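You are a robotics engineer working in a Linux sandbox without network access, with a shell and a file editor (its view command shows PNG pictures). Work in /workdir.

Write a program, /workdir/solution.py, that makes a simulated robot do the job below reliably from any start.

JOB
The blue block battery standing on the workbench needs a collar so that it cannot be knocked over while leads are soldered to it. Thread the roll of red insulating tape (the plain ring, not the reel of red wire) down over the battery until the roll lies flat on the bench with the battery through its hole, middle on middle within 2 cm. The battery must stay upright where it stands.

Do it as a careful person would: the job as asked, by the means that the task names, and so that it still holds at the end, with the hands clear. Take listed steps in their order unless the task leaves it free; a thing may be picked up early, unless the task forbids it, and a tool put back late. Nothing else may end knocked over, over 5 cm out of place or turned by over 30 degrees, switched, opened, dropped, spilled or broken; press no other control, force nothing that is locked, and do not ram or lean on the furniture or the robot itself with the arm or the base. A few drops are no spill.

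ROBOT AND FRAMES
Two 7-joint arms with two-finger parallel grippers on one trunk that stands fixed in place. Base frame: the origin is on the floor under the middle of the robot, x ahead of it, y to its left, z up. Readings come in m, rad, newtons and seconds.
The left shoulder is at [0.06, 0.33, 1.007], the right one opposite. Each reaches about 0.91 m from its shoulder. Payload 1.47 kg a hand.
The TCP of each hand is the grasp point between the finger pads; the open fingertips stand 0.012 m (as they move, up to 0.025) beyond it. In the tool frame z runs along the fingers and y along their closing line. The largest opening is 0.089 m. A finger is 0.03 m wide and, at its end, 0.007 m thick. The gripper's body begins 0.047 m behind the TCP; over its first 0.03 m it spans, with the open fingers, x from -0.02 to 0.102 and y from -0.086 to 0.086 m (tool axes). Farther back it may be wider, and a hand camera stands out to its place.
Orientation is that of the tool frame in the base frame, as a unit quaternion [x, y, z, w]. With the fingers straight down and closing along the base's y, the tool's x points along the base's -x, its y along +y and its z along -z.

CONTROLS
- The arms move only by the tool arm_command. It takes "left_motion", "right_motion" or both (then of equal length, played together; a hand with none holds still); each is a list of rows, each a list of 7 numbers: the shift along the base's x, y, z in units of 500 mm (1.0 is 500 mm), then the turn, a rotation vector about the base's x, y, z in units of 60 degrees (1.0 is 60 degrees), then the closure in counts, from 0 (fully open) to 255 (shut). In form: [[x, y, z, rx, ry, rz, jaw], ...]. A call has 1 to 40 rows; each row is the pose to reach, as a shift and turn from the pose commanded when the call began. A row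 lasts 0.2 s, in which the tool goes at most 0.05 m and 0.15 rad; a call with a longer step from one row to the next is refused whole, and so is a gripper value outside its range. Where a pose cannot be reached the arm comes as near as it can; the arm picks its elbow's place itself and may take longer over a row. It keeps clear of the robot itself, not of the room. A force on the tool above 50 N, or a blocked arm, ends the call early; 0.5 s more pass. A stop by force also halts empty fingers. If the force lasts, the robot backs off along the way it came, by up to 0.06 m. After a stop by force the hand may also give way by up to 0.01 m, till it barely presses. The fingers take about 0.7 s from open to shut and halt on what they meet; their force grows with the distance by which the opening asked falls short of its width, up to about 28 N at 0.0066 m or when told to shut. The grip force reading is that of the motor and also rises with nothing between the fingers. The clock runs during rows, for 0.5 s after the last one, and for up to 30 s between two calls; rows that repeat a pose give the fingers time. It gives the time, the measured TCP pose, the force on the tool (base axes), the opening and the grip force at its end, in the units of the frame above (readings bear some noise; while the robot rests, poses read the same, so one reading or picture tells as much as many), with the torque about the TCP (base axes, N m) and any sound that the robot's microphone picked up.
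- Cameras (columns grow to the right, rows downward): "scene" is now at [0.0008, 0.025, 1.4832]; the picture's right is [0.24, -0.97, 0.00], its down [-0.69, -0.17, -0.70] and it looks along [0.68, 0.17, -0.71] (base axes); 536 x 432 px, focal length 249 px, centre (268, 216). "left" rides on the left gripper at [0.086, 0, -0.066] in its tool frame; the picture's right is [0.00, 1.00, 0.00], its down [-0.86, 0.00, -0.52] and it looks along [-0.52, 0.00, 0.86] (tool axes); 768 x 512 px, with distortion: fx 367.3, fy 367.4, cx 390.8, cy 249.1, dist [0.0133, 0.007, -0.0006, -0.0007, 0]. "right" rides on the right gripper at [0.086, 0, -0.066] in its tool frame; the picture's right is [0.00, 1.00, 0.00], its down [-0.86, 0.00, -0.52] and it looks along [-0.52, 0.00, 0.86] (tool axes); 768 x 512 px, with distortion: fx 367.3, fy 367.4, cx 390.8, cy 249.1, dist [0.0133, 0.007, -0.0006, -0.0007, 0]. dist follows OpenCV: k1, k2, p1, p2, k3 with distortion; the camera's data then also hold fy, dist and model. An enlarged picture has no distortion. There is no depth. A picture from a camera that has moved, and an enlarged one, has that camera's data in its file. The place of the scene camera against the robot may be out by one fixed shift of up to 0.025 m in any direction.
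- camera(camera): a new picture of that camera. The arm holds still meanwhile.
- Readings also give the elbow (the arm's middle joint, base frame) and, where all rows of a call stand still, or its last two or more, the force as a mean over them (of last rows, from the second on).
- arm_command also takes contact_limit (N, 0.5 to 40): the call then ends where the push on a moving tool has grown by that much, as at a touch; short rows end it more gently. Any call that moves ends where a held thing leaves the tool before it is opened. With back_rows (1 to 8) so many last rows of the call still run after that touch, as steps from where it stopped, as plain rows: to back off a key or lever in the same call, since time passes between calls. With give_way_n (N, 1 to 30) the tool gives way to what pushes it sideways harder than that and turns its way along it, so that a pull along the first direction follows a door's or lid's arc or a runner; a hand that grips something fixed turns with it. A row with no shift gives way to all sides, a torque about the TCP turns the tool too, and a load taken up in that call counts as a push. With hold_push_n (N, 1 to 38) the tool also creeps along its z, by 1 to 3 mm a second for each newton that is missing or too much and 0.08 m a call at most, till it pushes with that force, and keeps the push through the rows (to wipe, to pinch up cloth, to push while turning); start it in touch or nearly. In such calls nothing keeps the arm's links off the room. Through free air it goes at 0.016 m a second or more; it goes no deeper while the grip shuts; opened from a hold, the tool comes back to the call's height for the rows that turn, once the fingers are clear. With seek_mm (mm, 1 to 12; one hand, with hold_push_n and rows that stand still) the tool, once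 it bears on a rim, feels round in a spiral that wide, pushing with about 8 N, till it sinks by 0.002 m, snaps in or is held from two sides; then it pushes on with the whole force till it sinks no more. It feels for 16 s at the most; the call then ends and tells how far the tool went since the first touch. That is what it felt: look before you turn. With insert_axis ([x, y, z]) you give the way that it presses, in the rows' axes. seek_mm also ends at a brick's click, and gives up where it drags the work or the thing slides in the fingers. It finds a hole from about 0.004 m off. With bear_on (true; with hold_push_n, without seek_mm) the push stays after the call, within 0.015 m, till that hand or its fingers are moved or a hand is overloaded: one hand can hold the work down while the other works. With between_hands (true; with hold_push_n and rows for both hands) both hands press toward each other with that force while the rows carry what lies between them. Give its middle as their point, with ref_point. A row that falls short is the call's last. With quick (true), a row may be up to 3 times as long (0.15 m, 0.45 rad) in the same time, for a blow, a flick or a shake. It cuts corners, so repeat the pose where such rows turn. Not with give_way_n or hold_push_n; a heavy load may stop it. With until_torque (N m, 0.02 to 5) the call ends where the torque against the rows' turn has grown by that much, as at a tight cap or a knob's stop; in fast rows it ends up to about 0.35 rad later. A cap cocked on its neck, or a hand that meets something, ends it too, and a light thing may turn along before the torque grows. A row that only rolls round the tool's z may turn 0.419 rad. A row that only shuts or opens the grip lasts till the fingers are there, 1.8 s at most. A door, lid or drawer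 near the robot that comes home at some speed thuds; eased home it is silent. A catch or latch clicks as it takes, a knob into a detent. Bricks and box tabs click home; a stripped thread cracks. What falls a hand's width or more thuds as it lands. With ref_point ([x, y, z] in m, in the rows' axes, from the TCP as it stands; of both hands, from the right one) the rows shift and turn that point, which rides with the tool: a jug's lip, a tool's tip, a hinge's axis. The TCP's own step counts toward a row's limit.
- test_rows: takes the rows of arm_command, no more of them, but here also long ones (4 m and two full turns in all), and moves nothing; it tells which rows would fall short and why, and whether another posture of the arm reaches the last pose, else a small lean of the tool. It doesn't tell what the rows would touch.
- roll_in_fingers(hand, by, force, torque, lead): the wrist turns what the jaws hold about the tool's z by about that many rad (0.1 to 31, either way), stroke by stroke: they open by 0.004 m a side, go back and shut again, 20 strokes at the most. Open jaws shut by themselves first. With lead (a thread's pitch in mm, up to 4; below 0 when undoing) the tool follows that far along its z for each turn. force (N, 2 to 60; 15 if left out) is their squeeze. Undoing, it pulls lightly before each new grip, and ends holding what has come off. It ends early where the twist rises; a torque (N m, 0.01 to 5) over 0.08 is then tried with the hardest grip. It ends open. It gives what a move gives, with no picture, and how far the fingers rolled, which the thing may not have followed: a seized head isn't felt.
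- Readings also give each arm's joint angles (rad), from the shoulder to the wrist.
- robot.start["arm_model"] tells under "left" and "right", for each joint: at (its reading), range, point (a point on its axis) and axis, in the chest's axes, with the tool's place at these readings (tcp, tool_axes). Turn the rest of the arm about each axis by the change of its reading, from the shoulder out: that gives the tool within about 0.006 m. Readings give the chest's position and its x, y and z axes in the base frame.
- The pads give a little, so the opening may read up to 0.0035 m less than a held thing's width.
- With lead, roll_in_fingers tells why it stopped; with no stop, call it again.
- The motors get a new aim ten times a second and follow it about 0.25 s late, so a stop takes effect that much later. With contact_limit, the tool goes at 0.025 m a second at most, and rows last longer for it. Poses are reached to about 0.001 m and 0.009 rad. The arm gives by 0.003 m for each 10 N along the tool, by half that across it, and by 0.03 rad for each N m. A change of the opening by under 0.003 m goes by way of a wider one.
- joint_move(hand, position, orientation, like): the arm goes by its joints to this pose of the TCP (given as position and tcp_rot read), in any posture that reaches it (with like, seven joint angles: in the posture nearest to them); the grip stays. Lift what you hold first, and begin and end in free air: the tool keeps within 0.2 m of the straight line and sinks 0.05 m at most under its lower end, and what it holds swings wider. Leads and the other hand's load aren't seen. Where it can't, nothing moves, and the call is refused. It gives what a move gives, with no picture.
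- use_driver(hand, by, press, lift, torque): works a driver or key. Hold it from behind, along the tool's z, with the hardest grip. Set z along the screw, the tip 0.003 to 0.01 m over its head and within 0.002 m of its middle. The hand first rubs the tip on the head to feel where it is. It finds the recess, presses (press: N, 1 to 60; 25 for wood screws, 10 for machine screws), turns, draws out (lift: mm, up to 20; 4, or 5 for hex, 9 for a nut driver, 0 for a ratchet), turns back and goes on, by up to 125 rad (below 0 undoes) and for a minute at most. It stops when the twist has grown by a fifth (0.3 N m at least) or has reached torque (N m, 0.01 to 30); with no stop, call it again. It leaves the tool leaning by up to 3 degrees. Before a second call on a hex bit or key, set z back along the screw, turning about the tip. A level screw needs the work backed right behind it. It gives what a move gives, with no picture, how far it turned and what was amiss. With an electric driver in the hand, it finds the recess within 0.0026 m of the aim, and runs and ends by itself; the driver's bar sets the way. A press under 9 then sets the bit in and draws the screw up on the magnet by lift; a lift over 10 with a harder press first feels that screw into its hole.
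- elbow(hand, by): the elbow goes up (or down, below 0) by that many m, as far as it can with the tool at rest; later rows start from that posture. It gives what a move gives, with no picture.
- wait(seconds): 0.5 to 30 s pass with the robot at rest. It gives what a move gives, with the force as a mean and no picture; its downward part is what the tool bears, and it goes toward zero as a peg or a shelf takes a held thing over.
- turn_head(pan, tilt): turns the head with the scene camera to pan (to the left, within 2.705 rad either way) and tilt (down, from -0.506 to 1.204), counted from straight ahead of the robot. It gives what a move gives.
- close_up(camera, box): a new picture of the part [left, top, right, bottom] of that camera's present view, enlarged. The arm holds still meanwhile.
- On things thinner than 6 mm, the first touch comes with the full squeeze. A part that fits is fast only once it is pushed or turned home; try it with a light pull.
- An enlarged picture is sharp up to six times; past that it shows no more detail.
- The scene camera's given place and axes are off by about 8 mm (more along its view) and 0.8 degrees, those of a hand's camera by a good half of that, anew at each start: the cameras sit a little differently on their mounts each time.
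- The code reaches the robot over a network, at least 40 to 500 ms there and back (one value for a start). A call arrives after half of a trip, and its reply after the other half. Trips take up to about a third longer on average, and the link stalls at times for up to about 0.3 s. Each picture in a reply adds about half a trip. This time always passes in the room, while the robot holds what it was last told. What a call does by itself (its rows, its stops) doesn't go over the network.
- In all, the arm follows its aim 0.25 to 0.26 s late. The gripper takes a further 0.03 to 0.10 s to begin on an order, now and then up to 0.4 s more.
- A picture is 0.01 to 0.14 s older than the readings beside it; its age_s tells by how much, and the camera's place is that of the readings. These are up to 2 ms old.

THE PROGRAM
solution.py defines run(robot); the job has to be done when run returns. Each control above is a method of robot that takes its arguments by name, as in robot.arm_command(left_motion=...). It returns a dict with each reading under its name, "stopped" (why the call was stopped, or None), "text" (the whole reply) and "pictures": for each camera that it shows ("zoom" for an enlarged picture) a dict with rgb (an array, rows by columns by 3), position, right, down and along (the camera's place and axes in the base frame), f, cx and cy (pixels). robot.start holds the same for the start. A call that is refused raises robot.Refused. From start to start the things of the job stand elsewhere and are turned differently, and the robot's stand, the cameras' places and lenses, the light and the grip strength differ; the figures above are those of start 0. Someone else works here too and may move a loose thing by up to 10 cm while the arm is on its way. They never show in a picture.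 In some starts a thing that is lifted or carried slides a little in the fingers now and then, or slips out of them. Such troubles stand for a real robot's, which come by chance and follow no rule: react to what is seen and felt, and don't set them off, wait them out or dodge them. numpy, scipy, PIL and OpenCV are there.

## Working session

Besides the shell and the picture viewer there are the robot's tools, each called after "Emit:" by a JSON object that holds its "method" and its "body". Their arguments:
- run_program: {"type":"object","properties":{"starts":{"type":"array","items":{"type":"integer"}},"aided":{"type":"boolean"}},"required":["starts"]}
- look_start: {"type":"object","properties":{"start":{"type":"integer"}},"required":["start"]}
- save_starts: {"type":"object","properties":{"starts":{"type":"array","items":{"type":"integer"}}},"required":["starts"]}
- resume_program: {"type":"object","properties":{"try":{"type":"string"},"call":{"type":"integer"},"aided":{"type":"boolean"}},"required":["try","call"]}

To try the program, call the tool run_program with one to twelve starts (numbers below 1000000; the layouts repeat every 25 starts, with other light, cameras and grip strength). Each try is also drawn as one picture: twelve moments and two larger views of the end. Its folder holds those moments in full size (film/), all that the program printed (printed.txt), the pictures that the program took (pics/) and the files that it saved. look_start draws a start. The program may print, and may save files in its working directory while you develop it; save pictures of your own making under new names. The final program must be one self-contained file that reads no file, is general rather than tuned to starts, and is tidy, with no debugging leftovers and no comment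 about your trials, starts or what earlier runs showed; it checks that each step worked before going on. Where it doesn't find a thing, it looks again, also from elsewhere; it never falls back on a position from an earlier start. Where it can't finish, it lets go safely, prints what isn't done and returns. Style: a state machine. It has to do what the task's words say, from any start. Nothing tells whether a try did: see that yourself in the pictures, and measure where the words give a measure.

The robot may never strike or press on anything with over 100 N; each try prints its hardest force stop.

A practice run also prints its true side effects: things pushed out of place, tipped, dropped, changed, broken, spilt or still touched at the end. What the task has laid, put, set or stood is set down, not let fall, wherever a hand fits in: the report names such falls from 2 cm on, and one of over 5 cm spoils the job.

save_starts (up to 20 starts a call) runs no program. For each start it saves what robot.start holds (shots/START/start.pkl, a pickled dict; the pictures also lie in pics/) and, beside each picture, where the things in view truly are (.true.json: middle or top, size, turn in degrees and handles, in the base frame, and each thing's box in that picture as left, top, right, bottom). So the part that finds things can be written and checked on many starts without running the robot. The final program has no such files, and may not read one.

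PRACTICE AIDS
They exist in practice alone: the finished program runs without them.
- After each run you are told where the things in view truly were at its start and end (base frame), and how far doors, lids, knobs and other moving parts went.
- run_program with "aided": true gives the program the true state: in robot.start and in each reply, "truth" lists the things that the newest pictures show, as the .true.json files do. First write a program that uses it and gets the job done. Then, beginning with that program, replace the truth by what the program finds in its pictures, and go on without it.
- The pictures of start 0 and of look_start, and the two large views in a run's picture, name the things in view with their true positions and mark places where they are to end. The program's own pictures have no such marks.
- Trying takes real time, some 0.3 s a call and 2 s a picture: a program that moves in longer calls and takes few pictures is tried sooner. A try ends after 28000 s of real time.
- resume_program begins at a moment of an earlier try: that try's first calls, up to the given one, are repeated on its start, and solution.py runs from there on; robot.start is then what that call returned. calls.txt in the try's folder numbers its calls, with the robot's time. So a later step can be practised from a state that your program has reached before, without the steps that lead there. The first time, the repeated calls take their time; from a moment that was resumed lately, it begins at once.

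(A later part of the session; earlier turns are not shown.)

View /tmp/m.png

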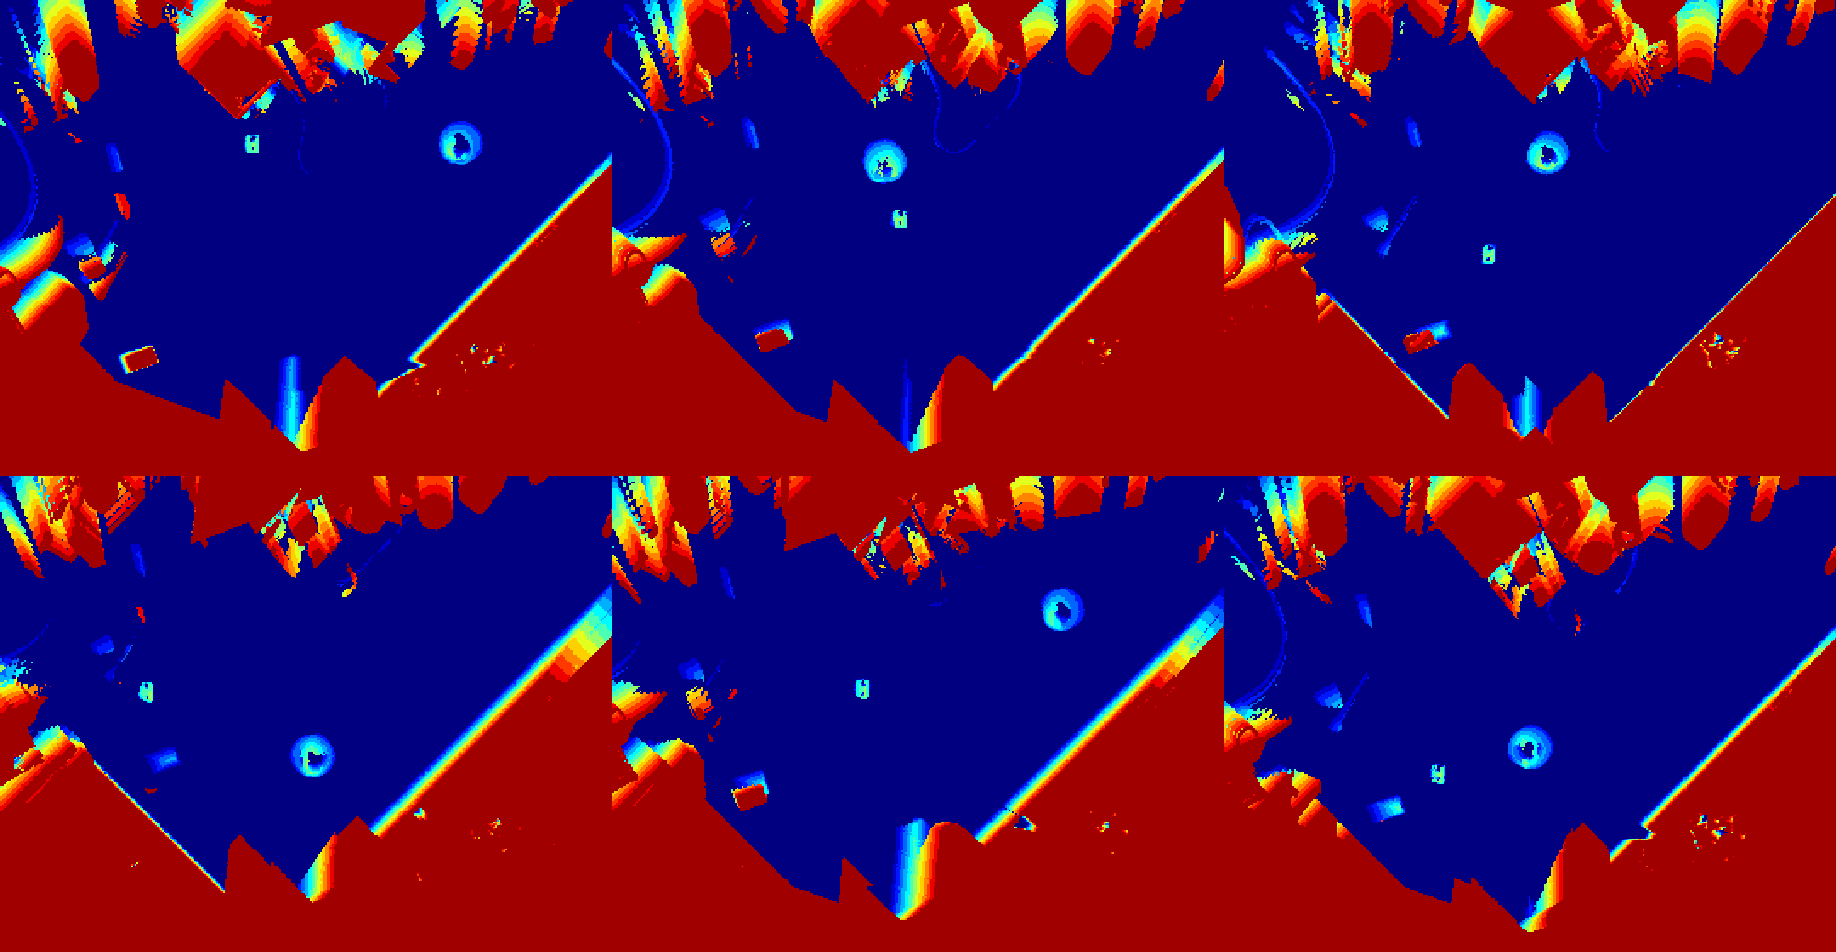

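```bash
cd /workdir && wc -l solution.py && cat solution.py | sed -n 1,420p
```

```text
888 solution.py
"""Thread the roll of red tape down over the upright block battery.

The roll is gripped across its rim with the hand leaning forward, so that the hand's camera looks down
through the hole. Roll and battery are then measured in the same picture and brought onto one axis.
Lengths are in metres, angles in radians, places in the base frame unless said otherwise.
"""

from dataclasses import dataclass

import cv2
import numpy as np
from scipy import ndimage
from scipy.spatial.transform import Rotation

UP = np.array([0.0, 0.0, 1.0])

# The two things.
ROLL_RADIUS, CORE_RADIUS, HOLE_RADIUS, ROLL_HEIGHT = 0.031, 0.0204, 0.01725, 0.019
BATTERY_LENGTH, BATTERY_WIDTH, BATTERY_CORNER = 0.0265, 0.0175, 0.0028
BATTERY_BODY, BATTERY_HEIGHT = 0.045, 0.0485

# The robot.
FULL_OPENING, FINGER_WIDTH, FINGER_THICKNESS = 0.089, 0.03, 0.007
WRIST_BEHIND_TCP, WRIST_OFFSET, WRIST_NEAREST, WRIST_FARTHEST = 0.247, 0.076, 0.22, 0.643
CAMERA_IN_TOOL = np.array([0.0863, 0.0, -0.0657])
CAMERA_AXES_IN_TOOL = np.array([[0.0, 1.0, 0.0], [-0.8558, 0.0, -0.5173], [-0.5173, 0.0, 0.8558]])

# The way of working. Heights are those of the roll's underside over the bench.
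PICK_OPENING, GRIP_OPENING, RELEASE_OPENING = 0.079, 0.051, 0.072
FINGER_GAP = 0.003
CARRY_HEIGHT, ENTRY_HEIGHT, ENGAGED_HEIGHT = BATTERY_HEIGHT + 0.011, BATTERY_HEIGHT + 0.004, BATTERY_BODY - 0.010
STAND_OFF = 0.10
BEST_TILT = np.radians(45)
THREADING_TILTS = np.radians([45, 40, 50])
ALL_TILTS = np.radians([45, 40, 50, 30, 20, 10])
SCAN_TILT, SCAN_HEIGHT = np.radians(38), 0.16
SCAN_STEPS = ((0.08, 0.07), (0.08, -0.07), (0.0, 0.0))  # the camera's place: back and sideways from the thing
LOOKOUTS = (  # for the left hand, from its shoulder: the TCP, heading and tilt; mirrored for the right
    ((0.44, -0.05, 0.11), -0.40, 1.01),
    ((0.54, -0.12, 0.09), -0.10, 0.80),
    ((0.44, -0.10, 0.16), -0.50, 0.55),
    ((0.46, 0.00, 0.13), 0.20, 0.95),
)
MOST_STEPS, MOST_SURVEYS = 90, 12


class Trouble(Exception):
    """A step went wrong in a way that calls for a fresh look at everything."""


# ---------------------------------------------------------------- shapes

def turn(vector):
    return Rotation.from_rotvec(vector).as_matrix()


def direction(heading):
    return np.array([np.cos(heading), np.sin(heading), 0.0])


def apart(one, other):
    """The level distance between two places."""
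    return float(np.linalg.norm((one - other)[:2]))


def tool_axes(heading, tilt):
    """The hand with its closing line level, its fingers leaning towards the heading, its camera on top."""
    x = direction(heading) * np.cos(tilt) + UP * np.sin(tilt)
    z = direction(heading) * np.sin(tilt) - UP * np.cos(tilt)
    return np.column_stack([x, np.cross(z, x), z])


def fingertip(opening):
    """How far the fingertips stand beyond the TCP."""
    return float(np.interp(opening, [0.0, 0.04, 0.062, 0.078, FULL_OPENING], [0.025, 0.024, 0.0204, 0.016, 0.012]))


def circle(radius, z, count=72):
    angle = np.linspace(0, 2 * np.pi, count, endpoint=False)
    return np.column_stack([radius * np.cos(angle), radius * np.sin(angle), np.full(count, z)])


def battery_shape():
    half = np.array([BATTERY_LENGTH, BATTERY_WIDTH, 2 * BATTERY_CORNER]) / 2 - BATTERY_CORNER
    return np.vstack([half * (a, b, 0) + circle(BATTERY_CORNER, z, 16)
                      for a in (-1, 1) for b in (-1, 1) for z in (0, BATTERY_BODY)])


def fingertip_shape(side, opening):
    """The end of one finger with its pad, in the tool frame."""
    half, tip = FINGER_WIDTH / 2, fingertip(opening)
    back = [(x, y, z) for x in (0.002 - half, half) for y in (0.002, FINGER_THICKNESS) for z in (-0.012, 0)]
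    pad = [(x, 0, z) for x in (0.0015 - half, half - 0.0015) for z in (-0.012, -0.0008)]
    return (np.array(back + pad) + (0, opening / 2, tip)) * (1, side, 1)


def gripper_shape(opening):
    """Points on those parts of the gripper that come near the bench, in the tool frame."""
    behind_tip = np.arange(0, 0.07, 0.006)
    thickness = np.interp(behind_tip, [0, 0.015, 0.04, 0.06], [FINGER_THICKNESS, 0.010, 0.018, 0.042])
    fingers = [(x, side * (opening / 2 + y), fingertip(opening) - back)
               for back, thick in zip(behind_tip, thickness) for y in (0, thick / 2, thick)
               for x in np.linspace(-FINGER_WIDTH / 2, FINGER_WIDTH / 2, 4) for side in (-1, 1)]
    body = [(x, y, z) for x, z in ((-0.02, -0.047), (0.02, -0.047), (-0.025, -0.07), (-0.04, -0.095), (-0.04, -0.12))
            for y in np.linspace(-0.06, 0.06, 13)]
    return np.array(fingers + body)


ROLL_SHAPE = np.vstack([circle(ROLL_RADIUS, 0), circle(ROLL_RADIUS, ROLL_HEIGHT)])
CORE_SHAPE = circle(CORE_RADIUS, ROLL_HEIGHT)
MOUTH_SHAPE = circle(HOLE_RADIUS, 0)
BATTERY_SHAPE = battery_shape()


@dataclass
class Pose:
    """Where a thing is: the middle of its underside, its axes, and how well a picture bore that out."""
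    foot: np.ndarray
    axes: np.ndarray
    score: float = 0.0

    def put(self, shape):
        return self.foot + shape @ self.axes.T

    def levelling(self):
        """The turn, as a rotation vector, that would set the thing upright."""
        axis = np.cross(self.axes[:, 2], UP)
        sine = np.linalg.norm(axis)
        return axis * np.arctan2(sine, self.axes[2, 2]) / max(sine, 1e-9)


# ---------------------------------------------------------------- seeing

class View:
    """A picture, undistorted and with the bench's colour taken as white, and the camera that took it."""

    def __init__(self, picture):
        self.focal = np.array([picture["f"], picture.get("fy", picture["f"])])
        self.centre = np.array([picture["cx"], picture["cy"]])
        self.axes = np.array([picture["right"], picture["down"], picture["along"]])
        self.place = np.array(picture["position"], float)
        self.matrix = np.array([[self.focal[0], 0, self.centre[0]], [0, self.focal[1], self.centre[1]], [0, 0, 1]])
        rgb = np.ascontiguousarray(picture["rgb"], np.float32)
        maps = cv2.initUndistortRectifyMap(self.matrix, np.array(picture.get("dist", np.zeros(5)), float), None,
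                                           self.matrix, rgb.shape[1::-1], cv2.CV_32FC1)
        rgb = cv2.remap(rgb, *maps, cv2.INTER_LINEAR, borderMode=cv2.BORDER_REPLICATE)
        some = rgb[::4, ::4].reshape(-1, 3)
        pale = some[(some.min(1) > 0.78 * some.max(1)) & (some.min(1) > 0.5 * np.percentile(some, 80))]
        white = np.median(pale if len(pale) > 100 else some, 0) + 1
        rgb = cv2.GaussianBlur(rgb / white, (0, 0), 0.7)
        r, g, b = cv2.split(rgb)
        self.grey, self.redness, self.blueness = (r + g + b) / 3, r - (g + b) / 2, b - (r + g) / 2
        self.red = (r > 1.6 * g) & (r - g > 0.06) & (g - b < 0.25 * (r - g))
        self.blue = (b > 1.3 * g) & (b > 1.4 * r) & (b - g > 0.05)
        bare = (rgb.min(2) > 0.8 * rgb.max(2)) & (self.grey > 0.48)
        self.bare = cv2.erode(ndimage.median_filter(bare.astype(np.uint8), 3), np.ones((3, 3), np.uint8))

    def project(self, points):
        local = (points - self.place) @ self.axes.T
        return self.centre + self.focal * local[..., :2] / np.maximum(local[..., 2:], 1e-3)

    def ray(self, pixel):
        return np.append((pixel - self.centre) / self.focal, 1) @ self.axes

    def on_level(self, pixel, z):
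        ray = self.ray(pixel)
        return self.place + ray * (z - self.place[2]) / ray[2]


def sample(image, pixels):
    pixels = pixels.astype(np.float32)
    return cv2.remap(image, pixels[..., 0], pixels[..., 1], cv2.INTER_LINEAR, borderMode=cv2.BORDER_REPLICATE)


def outline(view, points, count=96):
    """Evenly spread points on a convex shape's outline, and their outward normals in the picture."""
    pixels = view.project(points)
    hull = cv2.convexHull(pixels.astype(np.float32), returnPoints=False)[:, 0]
    hull = np.append(hull, hull[0])
    sides = np.diff(pixels[hull], axis=0)
    lengths = np.maximum(np.linalg.norm(sides, axis=1), 1e-9)
    along = np.append(0, np.cumsum(lengths))
    at = (np.arange(count) + 0.5) / count * along[-1]
    side = np.searchsorted(along, at) - 1
    normals = np.column_stack([sides[side, 1], -sides[side, 0]]) / lengths[side, None]
    return np.column_stack([np.interp(at, along, points[hull, k]) for k in range(3)]), normals


def find_edges(image, pixels, normals, reach):
    """How far along each normal the image falls most steeply, and how steeply."""
    steps = np.arange(-reach - 1, reach + 1.01, 0.5)
    profile = sample(image, pixels[:, None] + steps[:, None] * normals[:, None])
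    fall = -2 * ndimage.gaussian_filter1d(profile, 1.5, axis=1, order=1, mode="nearest")
    best = np.argmax(fall[:, 1:-1], axis=1) + 1
    before, peak, after = (fall[np.arange(len(best)), best + k] for k in (-1, 0, 1))
    between = (after - before) / np.maximum(2 * (2 * peak - before - after), 1e-9)
    return steps[best] + 0.5 * np.clip(between, -1, 1), np.where(peak >= np.maximum(before, after), peak, 0)


def fit(view, pose, contours, free, reaches):
    """Move a pose till its contours lie on the picture's edges.

    A contour is a convex shape with an image that is higher inside it than outside. free names the shifts
    (0 to 2) and turns (3 to 5) allowed. Blur moves all edges alike, which is fitted as well. The score is
    the share of the contours that ends on an edge.
    """
    units = np.array([0.001, 0.001, 0.001, 0.03, 0.03, 0.03])
    damping = np.diag([0.02] * len(free) + [8.0])
    blur = 0.0
    for reach in reaches:
        slopes, misses, usable = [], [], []
        for shape, image in contours:
            points, normals = outline(view, pose.put(shape))
            pixels = view.project(points)
            miss, strength = find_edges(image, pixels + blur * normals, normals, reach)
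            moves = [*np.eye(3), *(np.cross(axis, points - pose.foot) for axis in np.eye(3))]
            columns = [100 * np.sum((view.project(points + 0.01 * units[k] * moves[k]) - pixels) * normals, 1) for k in free]
            slopes.append(np.column_stack(columns + [np.ones(len(points))]))
            misses.append(miss + blur)
            usable.append(strength > max(0.008, 0.15 * np.percentile(strength, 80)))
        slopes, misses, usable = np.vstack(slopes), np.concatenate(misses), np.concatenate(usable)
        step = np.append(np.zeros(len(free)), blur)
        for _ in range(4):
            weights = usable / (1 + ((misses - slopes @ step) / (0.35 * reach)) ** 2)
            step = np.linalg.solve(slopes.T @ (slopes * weights[:, None]) + damping, slopes.T @ (misses * weights))
        change = np.zeros(6)
        change[list(free)] = step[:-1]
        change *= units
        blur = float(np.clip(step[-1], -1.5, 1.5))
        score = float(np.mean(usable & (np.abs(misses - slopes @ np.append(step[:-1], blur)) < 1.0)))
        pose = Pose(pose.foot + change[:3], turn(change[3:]) @ pose.axes, score)
    return pose


def blobs(mask, smallest):
    """The convex outlines of a mask's patches."""
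    joined = cv2.morphologyEx(mask.astype(np.uint8), cv2.MORPH_CLOSE, np.ones((5, 5), np.uint8))
    patches = cv2.findContours(joined, cv2.RETR_EXTERNAL, cv2.CHAIN_APPROX_SIMPLE)[0]
    hulls = [cv2.convexHull(patch).astype(np.float32) for patch in patches]
    return [hull for hull in hulls if cv2.contourArea(hull) >= smallest]


def middle(hull):
    moments = cv2.moments(hull)
    return np.array([moments["m10"], moments["m01"]]) / max(moments["m00"], 1e-9)


def silhouette(view, points):
    return cv2.convexHull(view.project(points).astype(np.float32))


def overlap(one, other):
    shared = cv2.intersectConvexConvex(one, other)[0]
    return shared / max(cv2.contourArea(one) + cv2.contourArea(other) - shared, 1e-9)


def lay_over(view, hull, shape, axes, level=None):
    """Place a shape so that it covers a patch: standing on the level, or else as far off as its size says."""
    inner, pixel, depth = axes @ shape.mean(0), middle(hull), 0.3
    for _ in range(4):
        centre = view.place + depth * view.ray(pixel) if level is None else view.on_level(pixel, level + inner[2])
        pose = Pose(centre - inner, axes)
        seen = silhouette(view, pose.put(shape))
        pixel = pixel + middle(hull) - middle(seen)
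        depth *= np.sqrt(cv2.contourArea(seen) / cv2.contourArea(hull))
    pose.score = overlap(hull, seen)
    return pose


def roll_contours(view):
    return [(ROLL_SHAPE, view.redness), (CORE_SHAPE, -view.redness)]


def find_rolls(view):
    """Red rings that lie about flat and have the tape's proportions."""
    found = []
    for hull in blobs(view.red, 250):
        pose = lay_over(view, hull, ROLL_SHAPE, np.eye(3))
        if pose.score > 0.7:
            wide = max(3.0, 0.06 * np.sqrt(cv2.contourArea(hull)))
            pose = fit(view, pose, roll_contours(view), (0, 1, 2), (wide, wide, 3, 2, 2))
            if pose.score < 0.8:
                leaning = fit(view, pose, roll_contours(view), range(5), (wide, wide, wide, 3, 2, 2))
                pose = leaning if leaning.score > pose.score + 0.1 else pose
            found.append(pose)
    return [pose for pose in found if pose.score > 0.55]


def find_held_roll(view, guess):
    """The roll in the fingers. The lower rim of its hole, seen against the bench, tells how it leans."""
    guesses = [guess] + [pose for pose in find_rolls(view) if np.linalg.norm(pose.foot - guess.foot) < 0.04]
    best = None
    for pose in guesses:
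        pose = fit(view, pose, roll_contours(view), (0, 1, 2), (12, 8, 4))
        pose = fit(view, pose, roll_contours(view) + [(MOUTH_SHAPE, view.grey)], range(5), (12, 8, 5, 3, 2, 2))
        best = pose if best is None or pose.score > best.score else best
    return best if best.score > 0.45 else None


def fit_battery(view, guess, reach):
    """The battery near a guess; its score also counts how much of its outline is blue inside."""
    pose = fit(view, guess, [(BATTERY_SHAPE, view.blueness)], (0, 1, 5), (reach, 0.6 * reach, 3, 2, 2))
    inside = np.zeros(view.blue.shape, np.uint8)
    cv2.fillConvexPoly(inside, np.round(silhouette(view, pose.put(BATTERY_SHAPE))).astype(np.int32), 1)
    blue = np.count_nonzero(view.blue & (inside > 0)) / max(np.count_nonzero(inside), 1)
    pose.score *= min(1.0, blue / 0.4)
    return pose


def find_batteries(view, level):
    """Blue patches that have the outline of the battery standing on the bench."""
    found = []
    for hull in blobs(view.blue, 80):
        if view.ray(middle(hull))[2] < -0.3:
            pose = max((lay_over(view, hull, BATTERY_SHAPE, turn(UP * yaw), level) for yaw in np.arange(12) * np.pi / 12),
                       key=lambda pose: pose.score)
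            if pose.score > 0.5:
                found.append(fit_battery(view, pose, 5))
    return [pose for pose in found if pose.score > 0.4]


def camera_shift(view, opening):
    """How far the camera sits off its given place, in its own axes, told by where it sees the fingertips."""
    axes = view.axes.T @ CAMERA_AXES_IN_TOOL
    tcp = view.place - axes @ CAMERA_IN_TOOL
    shapes = [fingertip_shape(side, opening) for side in (-1, 1)]
    points, normals = map(np.vstack, zip(*(outline(view, tcp + shape @ axes.T, 24) for shape in shapes)))
    across, along = np.arange(-0.014, 0.0141, 0.001), np.arange(-0.025, 0.0251, 0.002)
    trials = np.stack(np.meshgrid(across, across, along), -1).reshape(-1, 3) @ view.axes
    pixels = view.project(points + trials[:, None])
    dark = np.clip((0.5 - view.grey) / 0.2, 0, 1)
    best = np.argmax(np.mean(2 * sample(dark, pixels - 3 * normals) - sample(dark, pixels + 3 * normals), axis=1))
    pose = fit(view, Pose(tcp + trials[best], axes), [(shape, -view.grey) for shape in shapes], (0, 1, 2), (6, 4, 3, 2, 2))
    return view.axes @ (tcp - pose.foot), pose.score


class Clutter:
    """The space over the bench, in layers. It is free where some picture sees bare bench through it."""

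    CORNER, CELL, CELLS = np.array([0.2, -0.7]), 0.0025, (560, 360)
    HEIGHTS = np.arange(0.004, 0.105, 0.008)

    def __init__(self, views, level, taken=(), standing=()):
        """taken: (place, radius) of things to be left out; standing: (place, radius, height) of things to add."""
        self.level = level
        self.places = self.CORNER + self.CELL * np.stack(np.indices(self.CELLS[::-1]), -1)
        kept = np.ones(self.places.shape[:2], bool)
        for place, radius in taken:
            kept &= np.linalg.norm(self.places - place[:2], axis=-1) > radius
        self.distances = np.zeros((len(self.HEIGHTS), *kept.shape), np.float32)
        full = np.zeros_like(kept)
        for k, height in reversed(list(enumerate(self.HEIGHTS))):
            full |= kept & ~np.any([self.seen_through(view, level + height) for view in views], axis=0)
            for place, radius, top in standing:
                if height < top:
                    full |= np.linalg.norm(self.places - place[:2], axis=-1) < radius
            self.distances[k] = self.CELL * cv2.distanceTransform((~full).astype(np.uint8), cv2.DIST_L2, 5)

    def seen_through(self, view, z):
        cell_to_ray = np.column_stack([(0, self.CELL, 0), (self.CELL, 0, 0), np.append(self.CORNER, z) - view.place])
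        ahead = (self.places - view.place[:2]) @ view.axes[2, :2] + (z - view.place[2]) * view.axes[2, 2] > 0
        return ahead & (cv2.warpPerspective(view.bare, view.matrix @ view.axes @ cell_to_ray, self.CELLS,
                                            flags=cv2.INTER_NEAREST | cv2.WARP_INVERSE_MAP) > 0)

    def room(self, points):
        """The least level distance from these points to anything that stands about as high as they are."""
        layer = np.searchsorted(self.HEIGHTS, points[:, 2] - self.level - 0.008)
        cell = np.clip(np.round((points[:, :2] - self.CORNER) / self.CELL).astype(int), 0, np.array(self.CELLS[::-1]) - 1)
        low = layer < len(self.HEIGHTS)
        return float(np.min(self.distances[layer[low], cell[low, 0], cell[low, 1]], initial=0.1))


# ---------------------------------------------------------------- moving

class Arm:
    """One arm with its hand and camera. place and axes are the pose last commanded."""

    def __init__(self, robot, side):
        self.robot, self.side = robot, side
        self.mirror = 1 if side == "left" else -1
        model = robot.start["arm_model"][side]
        self.shoulder = np.array(robot.start["chest position"]) + model["point"][0]
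        self.first_joint_sense = model["axis"][0][2]
        self.shift, self.shift_score = np.zeros(3), 0.0
        self.opening = FULL_OPENING
        self.lookout = None
        self.read(robot.start)
        self.place, self.axes = self.measured

    def read(self, reply):
        self.measured = (np.array(reply[self.side + "_position"]),
                         Rotation.from_quat(reply[self.side + "_tcp_rot"]).as_matrix())
        self.width = reply[self.side + "_width"]

    def grips_roll(self):
        return self.opening == GRIP_OPENING and abs(self.width - 2 * ROLL_RADIUS) < 0.005

    def bearing(self, place):
        return float(np.arctan2(*(place - self.shoulder)[1::-1]))

    def stretch(self, place, axes):
        """How far the wrist is from the shoulder at a pose of the tool."""
        flange = (place - WRIST_BEHIND_TCP * axes[:, 2] - self.shoulder) @ axes
        return float(np.hypot(flange[2], np.hypot(flange[0], flange[1]) - WRIST_OFFSET))

    def strain(self, place, axes):
        """0 for an easy pose, about 1 at the ends of the arm's reach, infinite beyond them."""
        stretch = self.stretch(place, axes)
        if not WRIST_NEAREST < stretch < WRIST_FARTHEST:
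            return np.inf
        return max(0.0, (stretch - 0.6) / (WRIST_FARTHEST - 0.6), (0.4 - stretch) / (0.4 - WRIST_NEAREST)) ** 2

    def swing(self, place, axes):
        """Go by the joints through free air, ending with the elbow up and the wrist untwisted."""
        while self.stretch(place, axes) > WRIST_FARTHEST - 0.01:
            place = place - 0.005 * direction(self.bearing(place))
        first = self.first_joint_sense * self.bearing(place - WRIST_BEHIND_TCP * axes[:, 2])
        self.lookout = None
        reply = self.robot.joint_move(hand=self.side, position=place.tolist(), like=[first, 0.1, 0, 2.0, 0, 0.1, 0],
                                      orientation=Rotation.from_matrix(axes).as_quat().tolist())
```

```bash
cd /workdir && sed -n 420,1200p solution.py
```

```text
                                      orientation=Rotation.from_matrix(axes).as_quat().tolist())
        self.read(reply)
        self.place, self.axes = place, axes
        if reply["stopped"] or np.linalg.norm(self.measured[0] - place) > 0.01:
            self.place, self.axes = self.measured
            raise Trouble(f"the {self.side} arm didn't get where it was sent: {reply['stopped']}")

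    def go_to_lookout(self, index):
        if self.lookout != index:
            offset, heading, tilt = LOOKOUTS[index]
            self.swing(self.shoulder + np.multiply(offset, (1, self.mirror, 1)), tool_axes(heading * self.mirror, tilt))
            self.lookout = index

    def move(self, place, axes=None, step=0.02, guard=None):
        """Go in a straight line, step a row. With guard, stop at a touch of that force and return False."""
        axes = self.axes if axes is None else axes
        held = self.grips_roll()
        shift, twist = place - self.place, Rotation.from_matrix(axes @ self.axes.T).as_rotvec()
        count = int(np.ceil(max(np.linalg.norm(shift) / step, np.linalg.norm(twist) / 0.07, 1)))
        if count > 38:
            return (self.move(self.place + shift / 2, turn(twist / 2) @ self.axes, step, guard)
                    and self.move(place, axes, step, guard))
        whole = np.concatenate([shift / 0.5, twist / np.radians(60)])
        jaw = round(255 * (1 - self.opening / FULL_OPENING))
        rows = [[*(whole * min(k, count) / count).tolist(), jaw] for k in range(1, count + 2)]
        self.lookout = None
        reply = self.robot.arm_command(**{self.side + "_motion": rows}, **({"contact_limit": guard} if guard else {}))
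        self.read(reply)
        short = np.linalg.norm(self.measured[0] - place) > 0.008
        if reply["stopped"] or short:
            self.place, self.axes = self.measured
        else:
            self.place, self.axes = place, axes
        if held and self.opening == GRIP_OPENING and not self.grips_roll():
            raise Trouble("the roll slipped out of the fingers")
        if (reply["stopped"] and not guard) or (short and not reply["stopped"]):
            raise Trouble(f"the {self.side} arm didn't get where it was sent: {reply['stopped']}")
        return not reply["stopped"]

    def rise(self, z):
        if z > self.place[2] + 0.002:
            self.move(np.append(self.place[:2], z))

    def set_opening(self, opening):
        self.opening = opening
        row = [0.0] * 6 + [round(255 * (1 - opening / FULL_OPENING))]
        self.read(self.robot.arm_command(**{self.side + "_motion": [row] * 4}))

    def look(self):
        view = View(self.robot.camera(camera=self.side)["pictures"][self.side])
        if self.shift_score < 0.33 and self.opening == FULL_OPENING:
            shift, score = camera_shift(view, self.width)
            if score > max(0.25, self.shift_score):
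                self.shift, self.shift_score = shift, score
        view.place += self.shift @ view.axes
        return view


@dataclass
class Grasp:
    """A pose of one hand round the roll as it lies on the bench, with the room about the gripper."""
    arm: Arm
    heading: float
    tilt: float
    room: float
    cost: float

    def axes(self):
        return tool_axes(self.heading, self.tilt)

    def place(self, foot):
        """The TCP's place at which the pads' lowest corners come down beside the roll's middle."""
        lowest = fingertip(2 * ROLL_RADIUS) * np.cos(self.tilt) + FINGER_WIDTH / 2 * np.sin(self.tilt)
        return foot - 0.0035 * direction(self.heading) + (lowest + FINGER_GAP) * UP


def best_grasp(arm, foot, tilts, opening, clutter):
    """The reachable hand pose about a place on the bench that keeps best clear of everything else."""
    shape = gripper_shape(opening)
    best = Grasp(arm, arm.bearing(foot), tilts[0], 0.0, np.inf)
    for tilt in tilts:
        for swerve in np.radians(np.arange(-70, 71, 5)):
            grasp = Grasp(arm, arm.bearing(foot) + swerve, tilt, 0.0, np.inf)
            place, axes = grasp.place(foot), grasp.axes()
            strain = max(arm.strain(place, axes), arm.strain(place + CARRY_HEIGHT * UP, axes))
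            grasp.room = clutter.room(place + shape @ axes.T)
            grasp.cost = strain + 1.5 * swerve ** 2 + 2 * abs(tilt - BEST_TILT) + 12 * max(0.0, 1 - grasp.room / 0.018) ** 2
            best = grasp if grasp.cost < best.cost else best
    return best


# ---------------------------------------------------------------- the job

class Job:
    """The state machine. Each state is a method that returns the next one, or None at the end."""

    DETOUR_COST = 5.0

    def __init__(self, robot):
        self.robot = robot
        self.arms = [Arm(robot, "left"), Arm(robot, "right")]
        self.level, self.level_measured = None, False
        self.roll = self.battery = None
        self.in_hand = None  # the held roll's pose in the tool frame
        self.pick_grasp = self.thread_grasp = None
        self.views, self.doubted, self.blocked = [], [], []
        self.surveys = self.fruitless = self.detours = self.jams = 0
        self.detour = False
        self.done = False
        self.reason = "too many steps were needed"

    def run(self):
        state = self.survey
        for _ in range(MOST_STEPS):
            if state is None:
                break
            state = self.attempt(state)
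        if not self.done:
            self.attempt(self.recover)
            print(f"Not done: the roll of tape doesn't lie round the battery; {self.reason}.")
        else:
            print("Done: the roll of tape lies flat on the bench round the upright battery.")

    def attempt(self, state):
        print(state.__name__)
        try:
            return state()
        except (Trouble, self.robot.Refused) as trouble:
            print(f"  trouble: {trouble}")
            return self.survey if state == self.recover and self.in_hand is None else self.recover

    def stop(self, reason):
        self.reason = reason

    # -- finding the things

    def survey(self):
        """Look over the bench with both hands' cameras, from other places each time that this fails."""
        self.surveys += 1
        if self.surveys > MOST_SURVEYS:
            return self.stop("it went wrong too often")
        for arm in sorted(self.arms, key=lambda arm: arm is not self.arm):
            arm.go_to_lookout(self.fruitless % len(LOOKOUTS))
        self.views = [arm.look() for arm in self.arms]
        self.roll = self.likeliest([pose for view in self.views for pose in find_rolls(view) if self.at_bench_height(pose)])
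        if self.roll is not None and not self.level_measured:
            self.level = self.roll.foot[2]
        self.battery = None if self.level is None else self.likeliest(
            [pose for view in self.views for pose in find_batteries(view, self.level)])
        if self.roll is None or self.battery is None:
            return self.look_elsewhere("roll" if self.roll is None else "battery")
        return self.inspect_battery

    def look_elsewhere(self, name):
        self.fruitless += 1
        return self.survey if self.fruitless < 2 * len(LOOKOUTS) else self.stop(f"the {name} wasn't found")

    def at_bench_height(self, pose):
        if self.level_measured:
            return -0.03 < pose.foot[2] - self.level < 0.08
        return -0.45 < pose.foot[2] - self.arm.shoulder[2] < 0.0

    def likeliest(self, poses):
        """The sighting within reach with the best support from all pictures; places found wanting count less."""
        def support(pose):
            agreed = sum(other.score for other in poses if apart(other.foot, pose.foot) < 0.03)
            doubts = sum(apart(place, pose.foot) < 0.03 for place in self.doubted)
            return (agreed + pose.score) * 0.2 ** doubts
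        near = [pose for pose in poses if min(apart(pose.foot, arm.shoulder) for arm in self.arms) < 0.93]
        return max(near, key=support, default=None)

    def take_arm(self, arm):
        """Make this the working arm and get the other out of its way."""
        other, = (each for each in self.arms if each is not arm)
        other.go_to_lookout(0)
        self.arm = arm

    def scan(self, foot):
        """Pictures of a place from three sides, by the arm best placed for the whole job; the last from above."""
        def strain(arm, place):
            return arm.strain(place + 0.03 * UP, tool_axes(arm.bearing(place), BEST_TILT))

        def cost(arm):
            return (min(strain(arm, foot), 100 + apart(foot, arm.shoulder))
                    + sum(min(strain(arm, pose.foot), 10) for pose in (self.roll, self.battery)))

        self.take_arm(min(self.arms, key=cost))
        heading = self.arm.bearing(foot)
        axes = tool_axes(heading, SCAN_TILT)
        over = np.append((foot - axes @ CAMERA_IN_TOOL)[:2], self.level + SCAN_HEIGHT)
        views = []
        for back, side in SCAN_STEPS:
            self.arm.swing(over - back * direction(heading) + side * axes[:, 1], axes)
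            views.append(self.arm.look())
        self.views += views
        return views

    def inspect_battery(self):
        """Confirm the battery from close by: it must stand at one place in pictures from different sides."""
        expected = self.battery.foot
        views = self.scan(expected)
        seen = [pose for view in views for pose in find_batteries(view, self.level)]
        sure = [pose for pose in find_batteries(views[-1], self.level)
                if pose.score > 0.6 and sum(apart(pose.foot, other.foot) < 0.012 for other in seen) > 1]
        if not sure:
            self.doubted.append(expected)
            return self.look_elsewhere("battery")
        self.battery = max(sure, key=lambda pose: pose.score)
        return self.survey if apart(self.battery.foot, expected) > 0.03 else self.inspect_roll

    def inspect_roll(self):
        """Confirm the roll from close by. Its size in the picture gives the bench's height."""
        expected = self.roll.foot
        view = self.scan(expected)[-1]
        roll = self.roll_near(view, expected, 0.15)
        if roll is None:
            self.doubted.append(expected)
            return self.look_elsewhere("roll")
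        self.roll = roll
        if apart(roll.foot, expected) > 0.03:
            return self.survey
        if not self.level_measured:
            self.level, self.level_measured = roll.foot[2], True
            self.battery.foot[2] = self.level
        self.fruitless = 0
        return self.finish if self.is_threaded(view) else self.plan

    def roll_near(self, view, place, radius):
        rolls = [pose for pose in find_rolls(view) if apart(pose.foot, place) < radius and self.at_bench_height(pose)]
        return max(rolls, key=lambda pose: pose.score, default=None)

    def track_battery(self, view):
        """Measure the battery anew near its last place. Returns whether it is there."""
        guesses = [self.battery] + [pose for pose in find_batteries(view, self.level) if apart(pose.foot, self.battery.foot) < 0.015]
        best = max((fit_battery(view, guess, 7) for guess in guesses), key=lambda pose: pose.score)
        if best.score > 0.5:
            self.battery = best
        return best.score > 0.5

    def is_threaded(self, view):
        if apart(self.roll.foot, self.battery.foot) > 0.015 or not self.track_battery(view):
            return False
        off, raised = apart(self.roll.foot, self.battery.foot), self.roll.foot[2] - self.level
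        print(f"  middles {1000 * off:.1f} mm apart, the roll {1000 * raised:.1f} mm over the bench")
        return off < 0.009 and raised < 0.005

    # -- planning

    def clutter_at_roll(self):
        return Clutter(self.views, self.level, [(self.roll.foot, ROLL_RADIUS + 0.007)],
                       [(self.battery.foot, BATTERY_LENGTH / 2 + 0.002, BATTERY_HEIGHT + 0.004)])

    def clutter_at_battery(self):
        return Clutter(self.views, self.level, [(self.roll.foot, ROLL_RADIUS + 0.007), (self.battery.foot, ROLL_RADIUS)])

    def plan(self):
        """Choose hand, tilt and headings. If no one grip serves at both ends, the roll goes by a free spot."""
        at_roll, at_battery = self.clutter_at_roll(), self.clutter_at_battery()
        pairs = [(best_grasp(arm, self.roll.foot, [tilt], PICK_OPENING, at_roll),
                  best_grasp(arm, self.battery.foot, [tilt], RELEASE_OPENING, at_battery))
                 for arm in self.arms for tilt in THREADING_TILTS]
        pick, thread = min(pairs, key=lambda pair: pair[0].cost + pair[1].cost)
        any_pick = min((best_grasp(arm, self.roll.foot, ALL_TILTS, PICK_OPENING, at_roll) for arm in self.arms),
                       key=lambda grasp: grasp.cost)
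        any_thread = min((pair[1] for pair in pairs), key=lambda grasp: grasp.cost)
        if np.isinf(any_pick.cost + any_thread.cost):
            return self.stop("the roll or the battery is out of reach")
        self.detour = pick.cost + thread.cost > any_pick.cost + any_thread.cost + self.DETOUR_COST * (1 + self.detours)
        self.pick_grasp, self.thread_grasp = (any_pick, any_thread) if self.detour else (pick, thread)
        for name, grasp in (("pick", self.pick_grasp), ("thread", self.thread_grasp)):
            print(f"  {name}: {grasp.arm.side} hand, heading {np.degrees(grasp.heading):.0f}, "
                  f"tilt {np.degrees(grasp.tilt):.0f} degrees, {1000 * grasp.room:.0f} mm of room")
        return self.approach

    # -- picking the roll up

    def approach(self):
        """Lower the open fingers beside the roll, looking on the way whether it still lies there."""
        grasp, planned = self.pick_grasp, self.roll.foot
        self.take_arm(grasp.arm)
        self.arm.swing(np.append(grasp.place(planned)[:2], self.level + SCAN_HEIGHT), grasp.axes())
        self.arm.set_opening(PICK_OPENING)
        for height, step, guard in ((CARRY_HEIGHT + 0.01, 0.02, None), (0.027, 0.005, 4.0), (0.0, 0.003, 3.0)):
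            if not self.arm.move(grasp.place(self.roll.foot) + height * UP, grasp.axes(), step, guard):
                raise Trouble("the fingers met something on the way down to the roll")
            roll = self.roll_near(self.arm.look(), planned, 0.012)
            if roll is None:
                raise Trouble("the roll is no longer where it lay")
            self.roll = Pose(np.append(roll.foot[:2], max(roll.foot[2], self.level - 0.002)), roll.axes)
        return self.grip

    def grip(self):
        self.arm.set_opening(GRIP_OPENING)
        if not self.arm.grips_roll():
            raise Trouble("the fingers didn't close on the roll")
        self.note_in_hand(self.roll)
        self.arm.rise(self.arm.place[2] + self.level + CARRY_HEIGHT - self.roll.foot[2])
        self.look_at_held_roll()
        return self.set_aside if self.detour else self.carry

    def note_in_hand(self, roll):
        place, axes = self.arm.measured
        self.in_hand = Pose((roll.foot - place) @ axes, axes.T @ roll.axes)

    def held_roll(self):
        place, axes = self.arm.measured
        return Pose(place + axes @ self.in_hand.foot, axes @ self.in_hand.axes)

    def look_at_held_roll(self):
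        """Measure how the roll now sits in the fingers. Returns the picture."""
        view = self.arm.look()
        roll = find_held_roll(view, self.held_roll())
        if roll is None:
            raise Trouble("the roll isn't seen in the fingers")
        self.note_in_hand(roll)
        return view

    def bring_roll(self, place, height, heading=None, step=0.02, guard=None):
        """Move the held roll, level, to a height over a place on the bench."""
        levelling = self.held_roll().levelling()
        axes = self.arm.axes if np.linalg.norm(levelling) < np.radians(1.5) else turn(levelling) @ self.arm.axes
        if heading is not None:
            axes = turn(UP * (heading - np.arctan2(axes[0, 1], -axes[1, 1]))) @ axes
        return self.arm.move(np.append(place[:2], self.level + height) - axes @ self.in_hand.foot, axes, step, guard)

    # -- threading

    def carry(self):
        """Bring the roll to just short of the battery and see whether that still stands there."""
        heading = self.thread_grasp.heading
        self.bring_roll(self.battery.foot - STAND_OFF * direction(heading), CARRY_HEIGHT, heading, 0.025)
        return self.align if self.track_battery(self.look_at_held_roll()) else self.seek_battery

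    def seek_battery(self):
        """The battery has gone from its place: look for it and plan anew, with the roll in the hand."""
        self.bring_roll(self.held_roll().foot, CARRY_HEIGHT)
        here, axes = self.held_roll().foot, self.arm.axes
        for back, side in ((0.0, 0.0), (0.05, 0.06), (0.05, -0.06)):
            self.bring_roll(here - back * np.cross(UP, axes[:, 1]) + side * axes[:, 1], CARRY_HEIGHT)
            view = self.look_at_held_roll()
            self.views.append(view)
            near = [pose for pose in find_batteries(view, self.level) if pose.score > 0.6 and apart(pose.foot, self.battery.foot) < 0.15]
            if near:
                self.battery = max(near, key=lambda pose: pose.score)
                grasp = best_grasp(self.arm, self.battery.foot, [self.thread_grasp.tilt], RELEASE_OPENING, self.clutter_at_battery())
                if grasp.cost > self.DETOUR_COST:
                    break
                self.thread_grasp = grasp
                return self.carry
        return self.set_aside

    def align(self):
        """Hover over the battery and shift till it is seen in the middle of the hole."""
        self.bring_roll(self.battery.foot, CARRY_HEIGHT, step=0.015)
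        aim = self.battery.foot
        for attempt in range(9):
            if not self.track_battery(self.look_at_held_roll()):
                return self.carry
            roll = self.held_roll()
            off = apart(roll.foot, self.battery.foot)
            low = roll.foot[2] - self.level < ENTRY_HEIGHT + 0.003
            if low and off < 0.0007 + 0.0001 * attempt and np.linalg.norm(roll.levelling()) < np.radians(2.5):
                print(f"  {1000 * off:.1f} mm off")
                return self.thread
            lag = self.arm.place - self.arm.measured[0]
            aim = self.battery.foot + 0.6 * lag
            if not self.bring_roll(aim, ENTRY_HEIGHT if off < 0.004 else CARRY_HEIGHT, step=0.003, guard=2.5):
                self.arm.rise(self.arm.place[2] + 0.008)
        raise Trouble("the hole couldn't be brought over the battery")

    def lower_roll(self, height, step, guard, aside=np.zeros(3)):
        return self.arm.move(self.arm.place + aside + (self.level + height - self.held_roll().foot[2]) * UP, None, step, guard)

    def thread(self):
        """Lower the roll over the battery's top, look, and go on down till it bears on the bench."""
        if not self.lower_roll(ENGAGED_HEIGHT, 0.002, 2.0):
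            return self.back_off
        if not self.track_battery(self.look_at_held_roll()):
            return self.back_off
        off = (self.battery.foot - self.held_roll().foot) * (1, 1, 0)
        if np.linalg.norm(off) > 0.008:
            return self.back_off
        self.lower_roll(-0.005, 0.003, 2.5, 0.6 * off)
        return self.release if self.held_roll().foot[2] - self.level < 0.012 else self.back_off

    def back_off(self):
        """The roll met something too early: draw it straight up again."""
        self.jams += 1
        self.arm.move(self.arm.place + (self.level + CARRY_HEIGHT - self.held_roll().foot[2]) * UP, step=0.005)
        return self.align if self.jams % 4 else self.set_aside

    def let_go(self):
        self.arm.set_opening(RELEASE_OPENING)
        self.in_hand = None
        self.arm.move(self.arm.place + (CARRY_HEIGHT + 0.01) * UP, step=0.012)

    def release(self):
        """Let go, lift the hand and see how the roll lies."""
        self.let_go()
        view = self.arm.look()
        roll = self.roll_near(view, self.battery.foot, 0.02)
        if roll is None:
            raise Trouble("the roll isn't seen at the battery")
        self.roll = roll
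        if not self.is_threaded(view):
            raise Trouble("the roll doesn't lie flat round the battery")
        return self.finish

    def finish(self):
        self.done = True
        self.arm.rise(self.level + SCAN_HEIGHT)
        self.arm.go_to_lookout(0)

    # -- setting the roll down elsewhere

    def free_spot(self):
        """A wide patch of bare bench, clear of the battery, that this hand and the threading hand reach well."""
        clutter = Clutter(self.views, self.level, [(self.roll.foot, ROLL_RADIUS + 0.007)])
        here, best, least = self.held_roll().foot, None, np.inf
        for (x, y), room in zip(clutter.places[::6, ::6].reshape(-1, 2), clutter.distances[0, ::6, ::6].ravel()):
            spot = np.array([x, y, self.level])
            if room < 0.045 or apart(spot, self.battery.foot) < 0.12 or any(apart(spot, place) < 0.06 for place in self.blocked):
                continue
            cost = 2 * apart(spot, here) + 40 * max(0.0, 0.085 - room) + sum(
                arm.strain(spot + 0.03 * UP, tool_axes(arm.bearing(spot), tilt))
                for arm, tilt in ((self.arm, self.pick_grasp.tilt), (self.thread_grasp.arm, BEST_TILT)))
            best, least = (spot, cost) if cost < least else (best, least)
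        return best

    def set_aside(self):
        """Lay the roll on a free spot, to be gripped afresh."""
        self.detours += 1
        self.bring_roll(self.held_roll().foot, CARRY_HEIGHT)
        for _ in range(4):
            spot = self.free_spot()
            if spot is None:
                break
            heading = self.arm.bearing(spot)
            self.bring_roll(spot - STAND_OFF * direction(heading), CARRY_HEIGHT, heading, 0.025)
            view = self.arm.look()
            patch = np.vstack([spot + circle(radius, 0, 48) for radius in np.arange(0.005, 0.041, 0.005)])
            if np.mean(sample(view.bare, view.project(patch)[None])) > 0.97:
                self.bring_roll(spot, CARRY_HEIGHT)
                self.lower_roll(-0.008, 0.004, 3.0)
                if abs(self.held_roll().foot[2] - self.level) < 0.015:
                    self.let_go()
                    return self.recover
                self.bring_roll(spot, CARRY_HEIGHT)
            self.blocked.append(spot)
        self.lower_roll(-0.008, 0.004, 3.0)
        self.let_go()
        return self.recover

    def recover(self):
        """Lay down what is held, take the hand up out of harm's way and open it."""
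        if self.in_hand is not None and self.arm.grips_roll():
            return self.set_aside
        self.in_hand = None
        if self.arm.opening == GRIP_OPENING:
            self.arm.set_opening(RELEASE_OPENING)
        if self.level is not None:
            self.arm.rise(self.level + SCAN_HEIGHT)
        self.arm.set_opening(FULL_OPENING)
        return self.survey


def run(robot):
    Job(robot).run()
```

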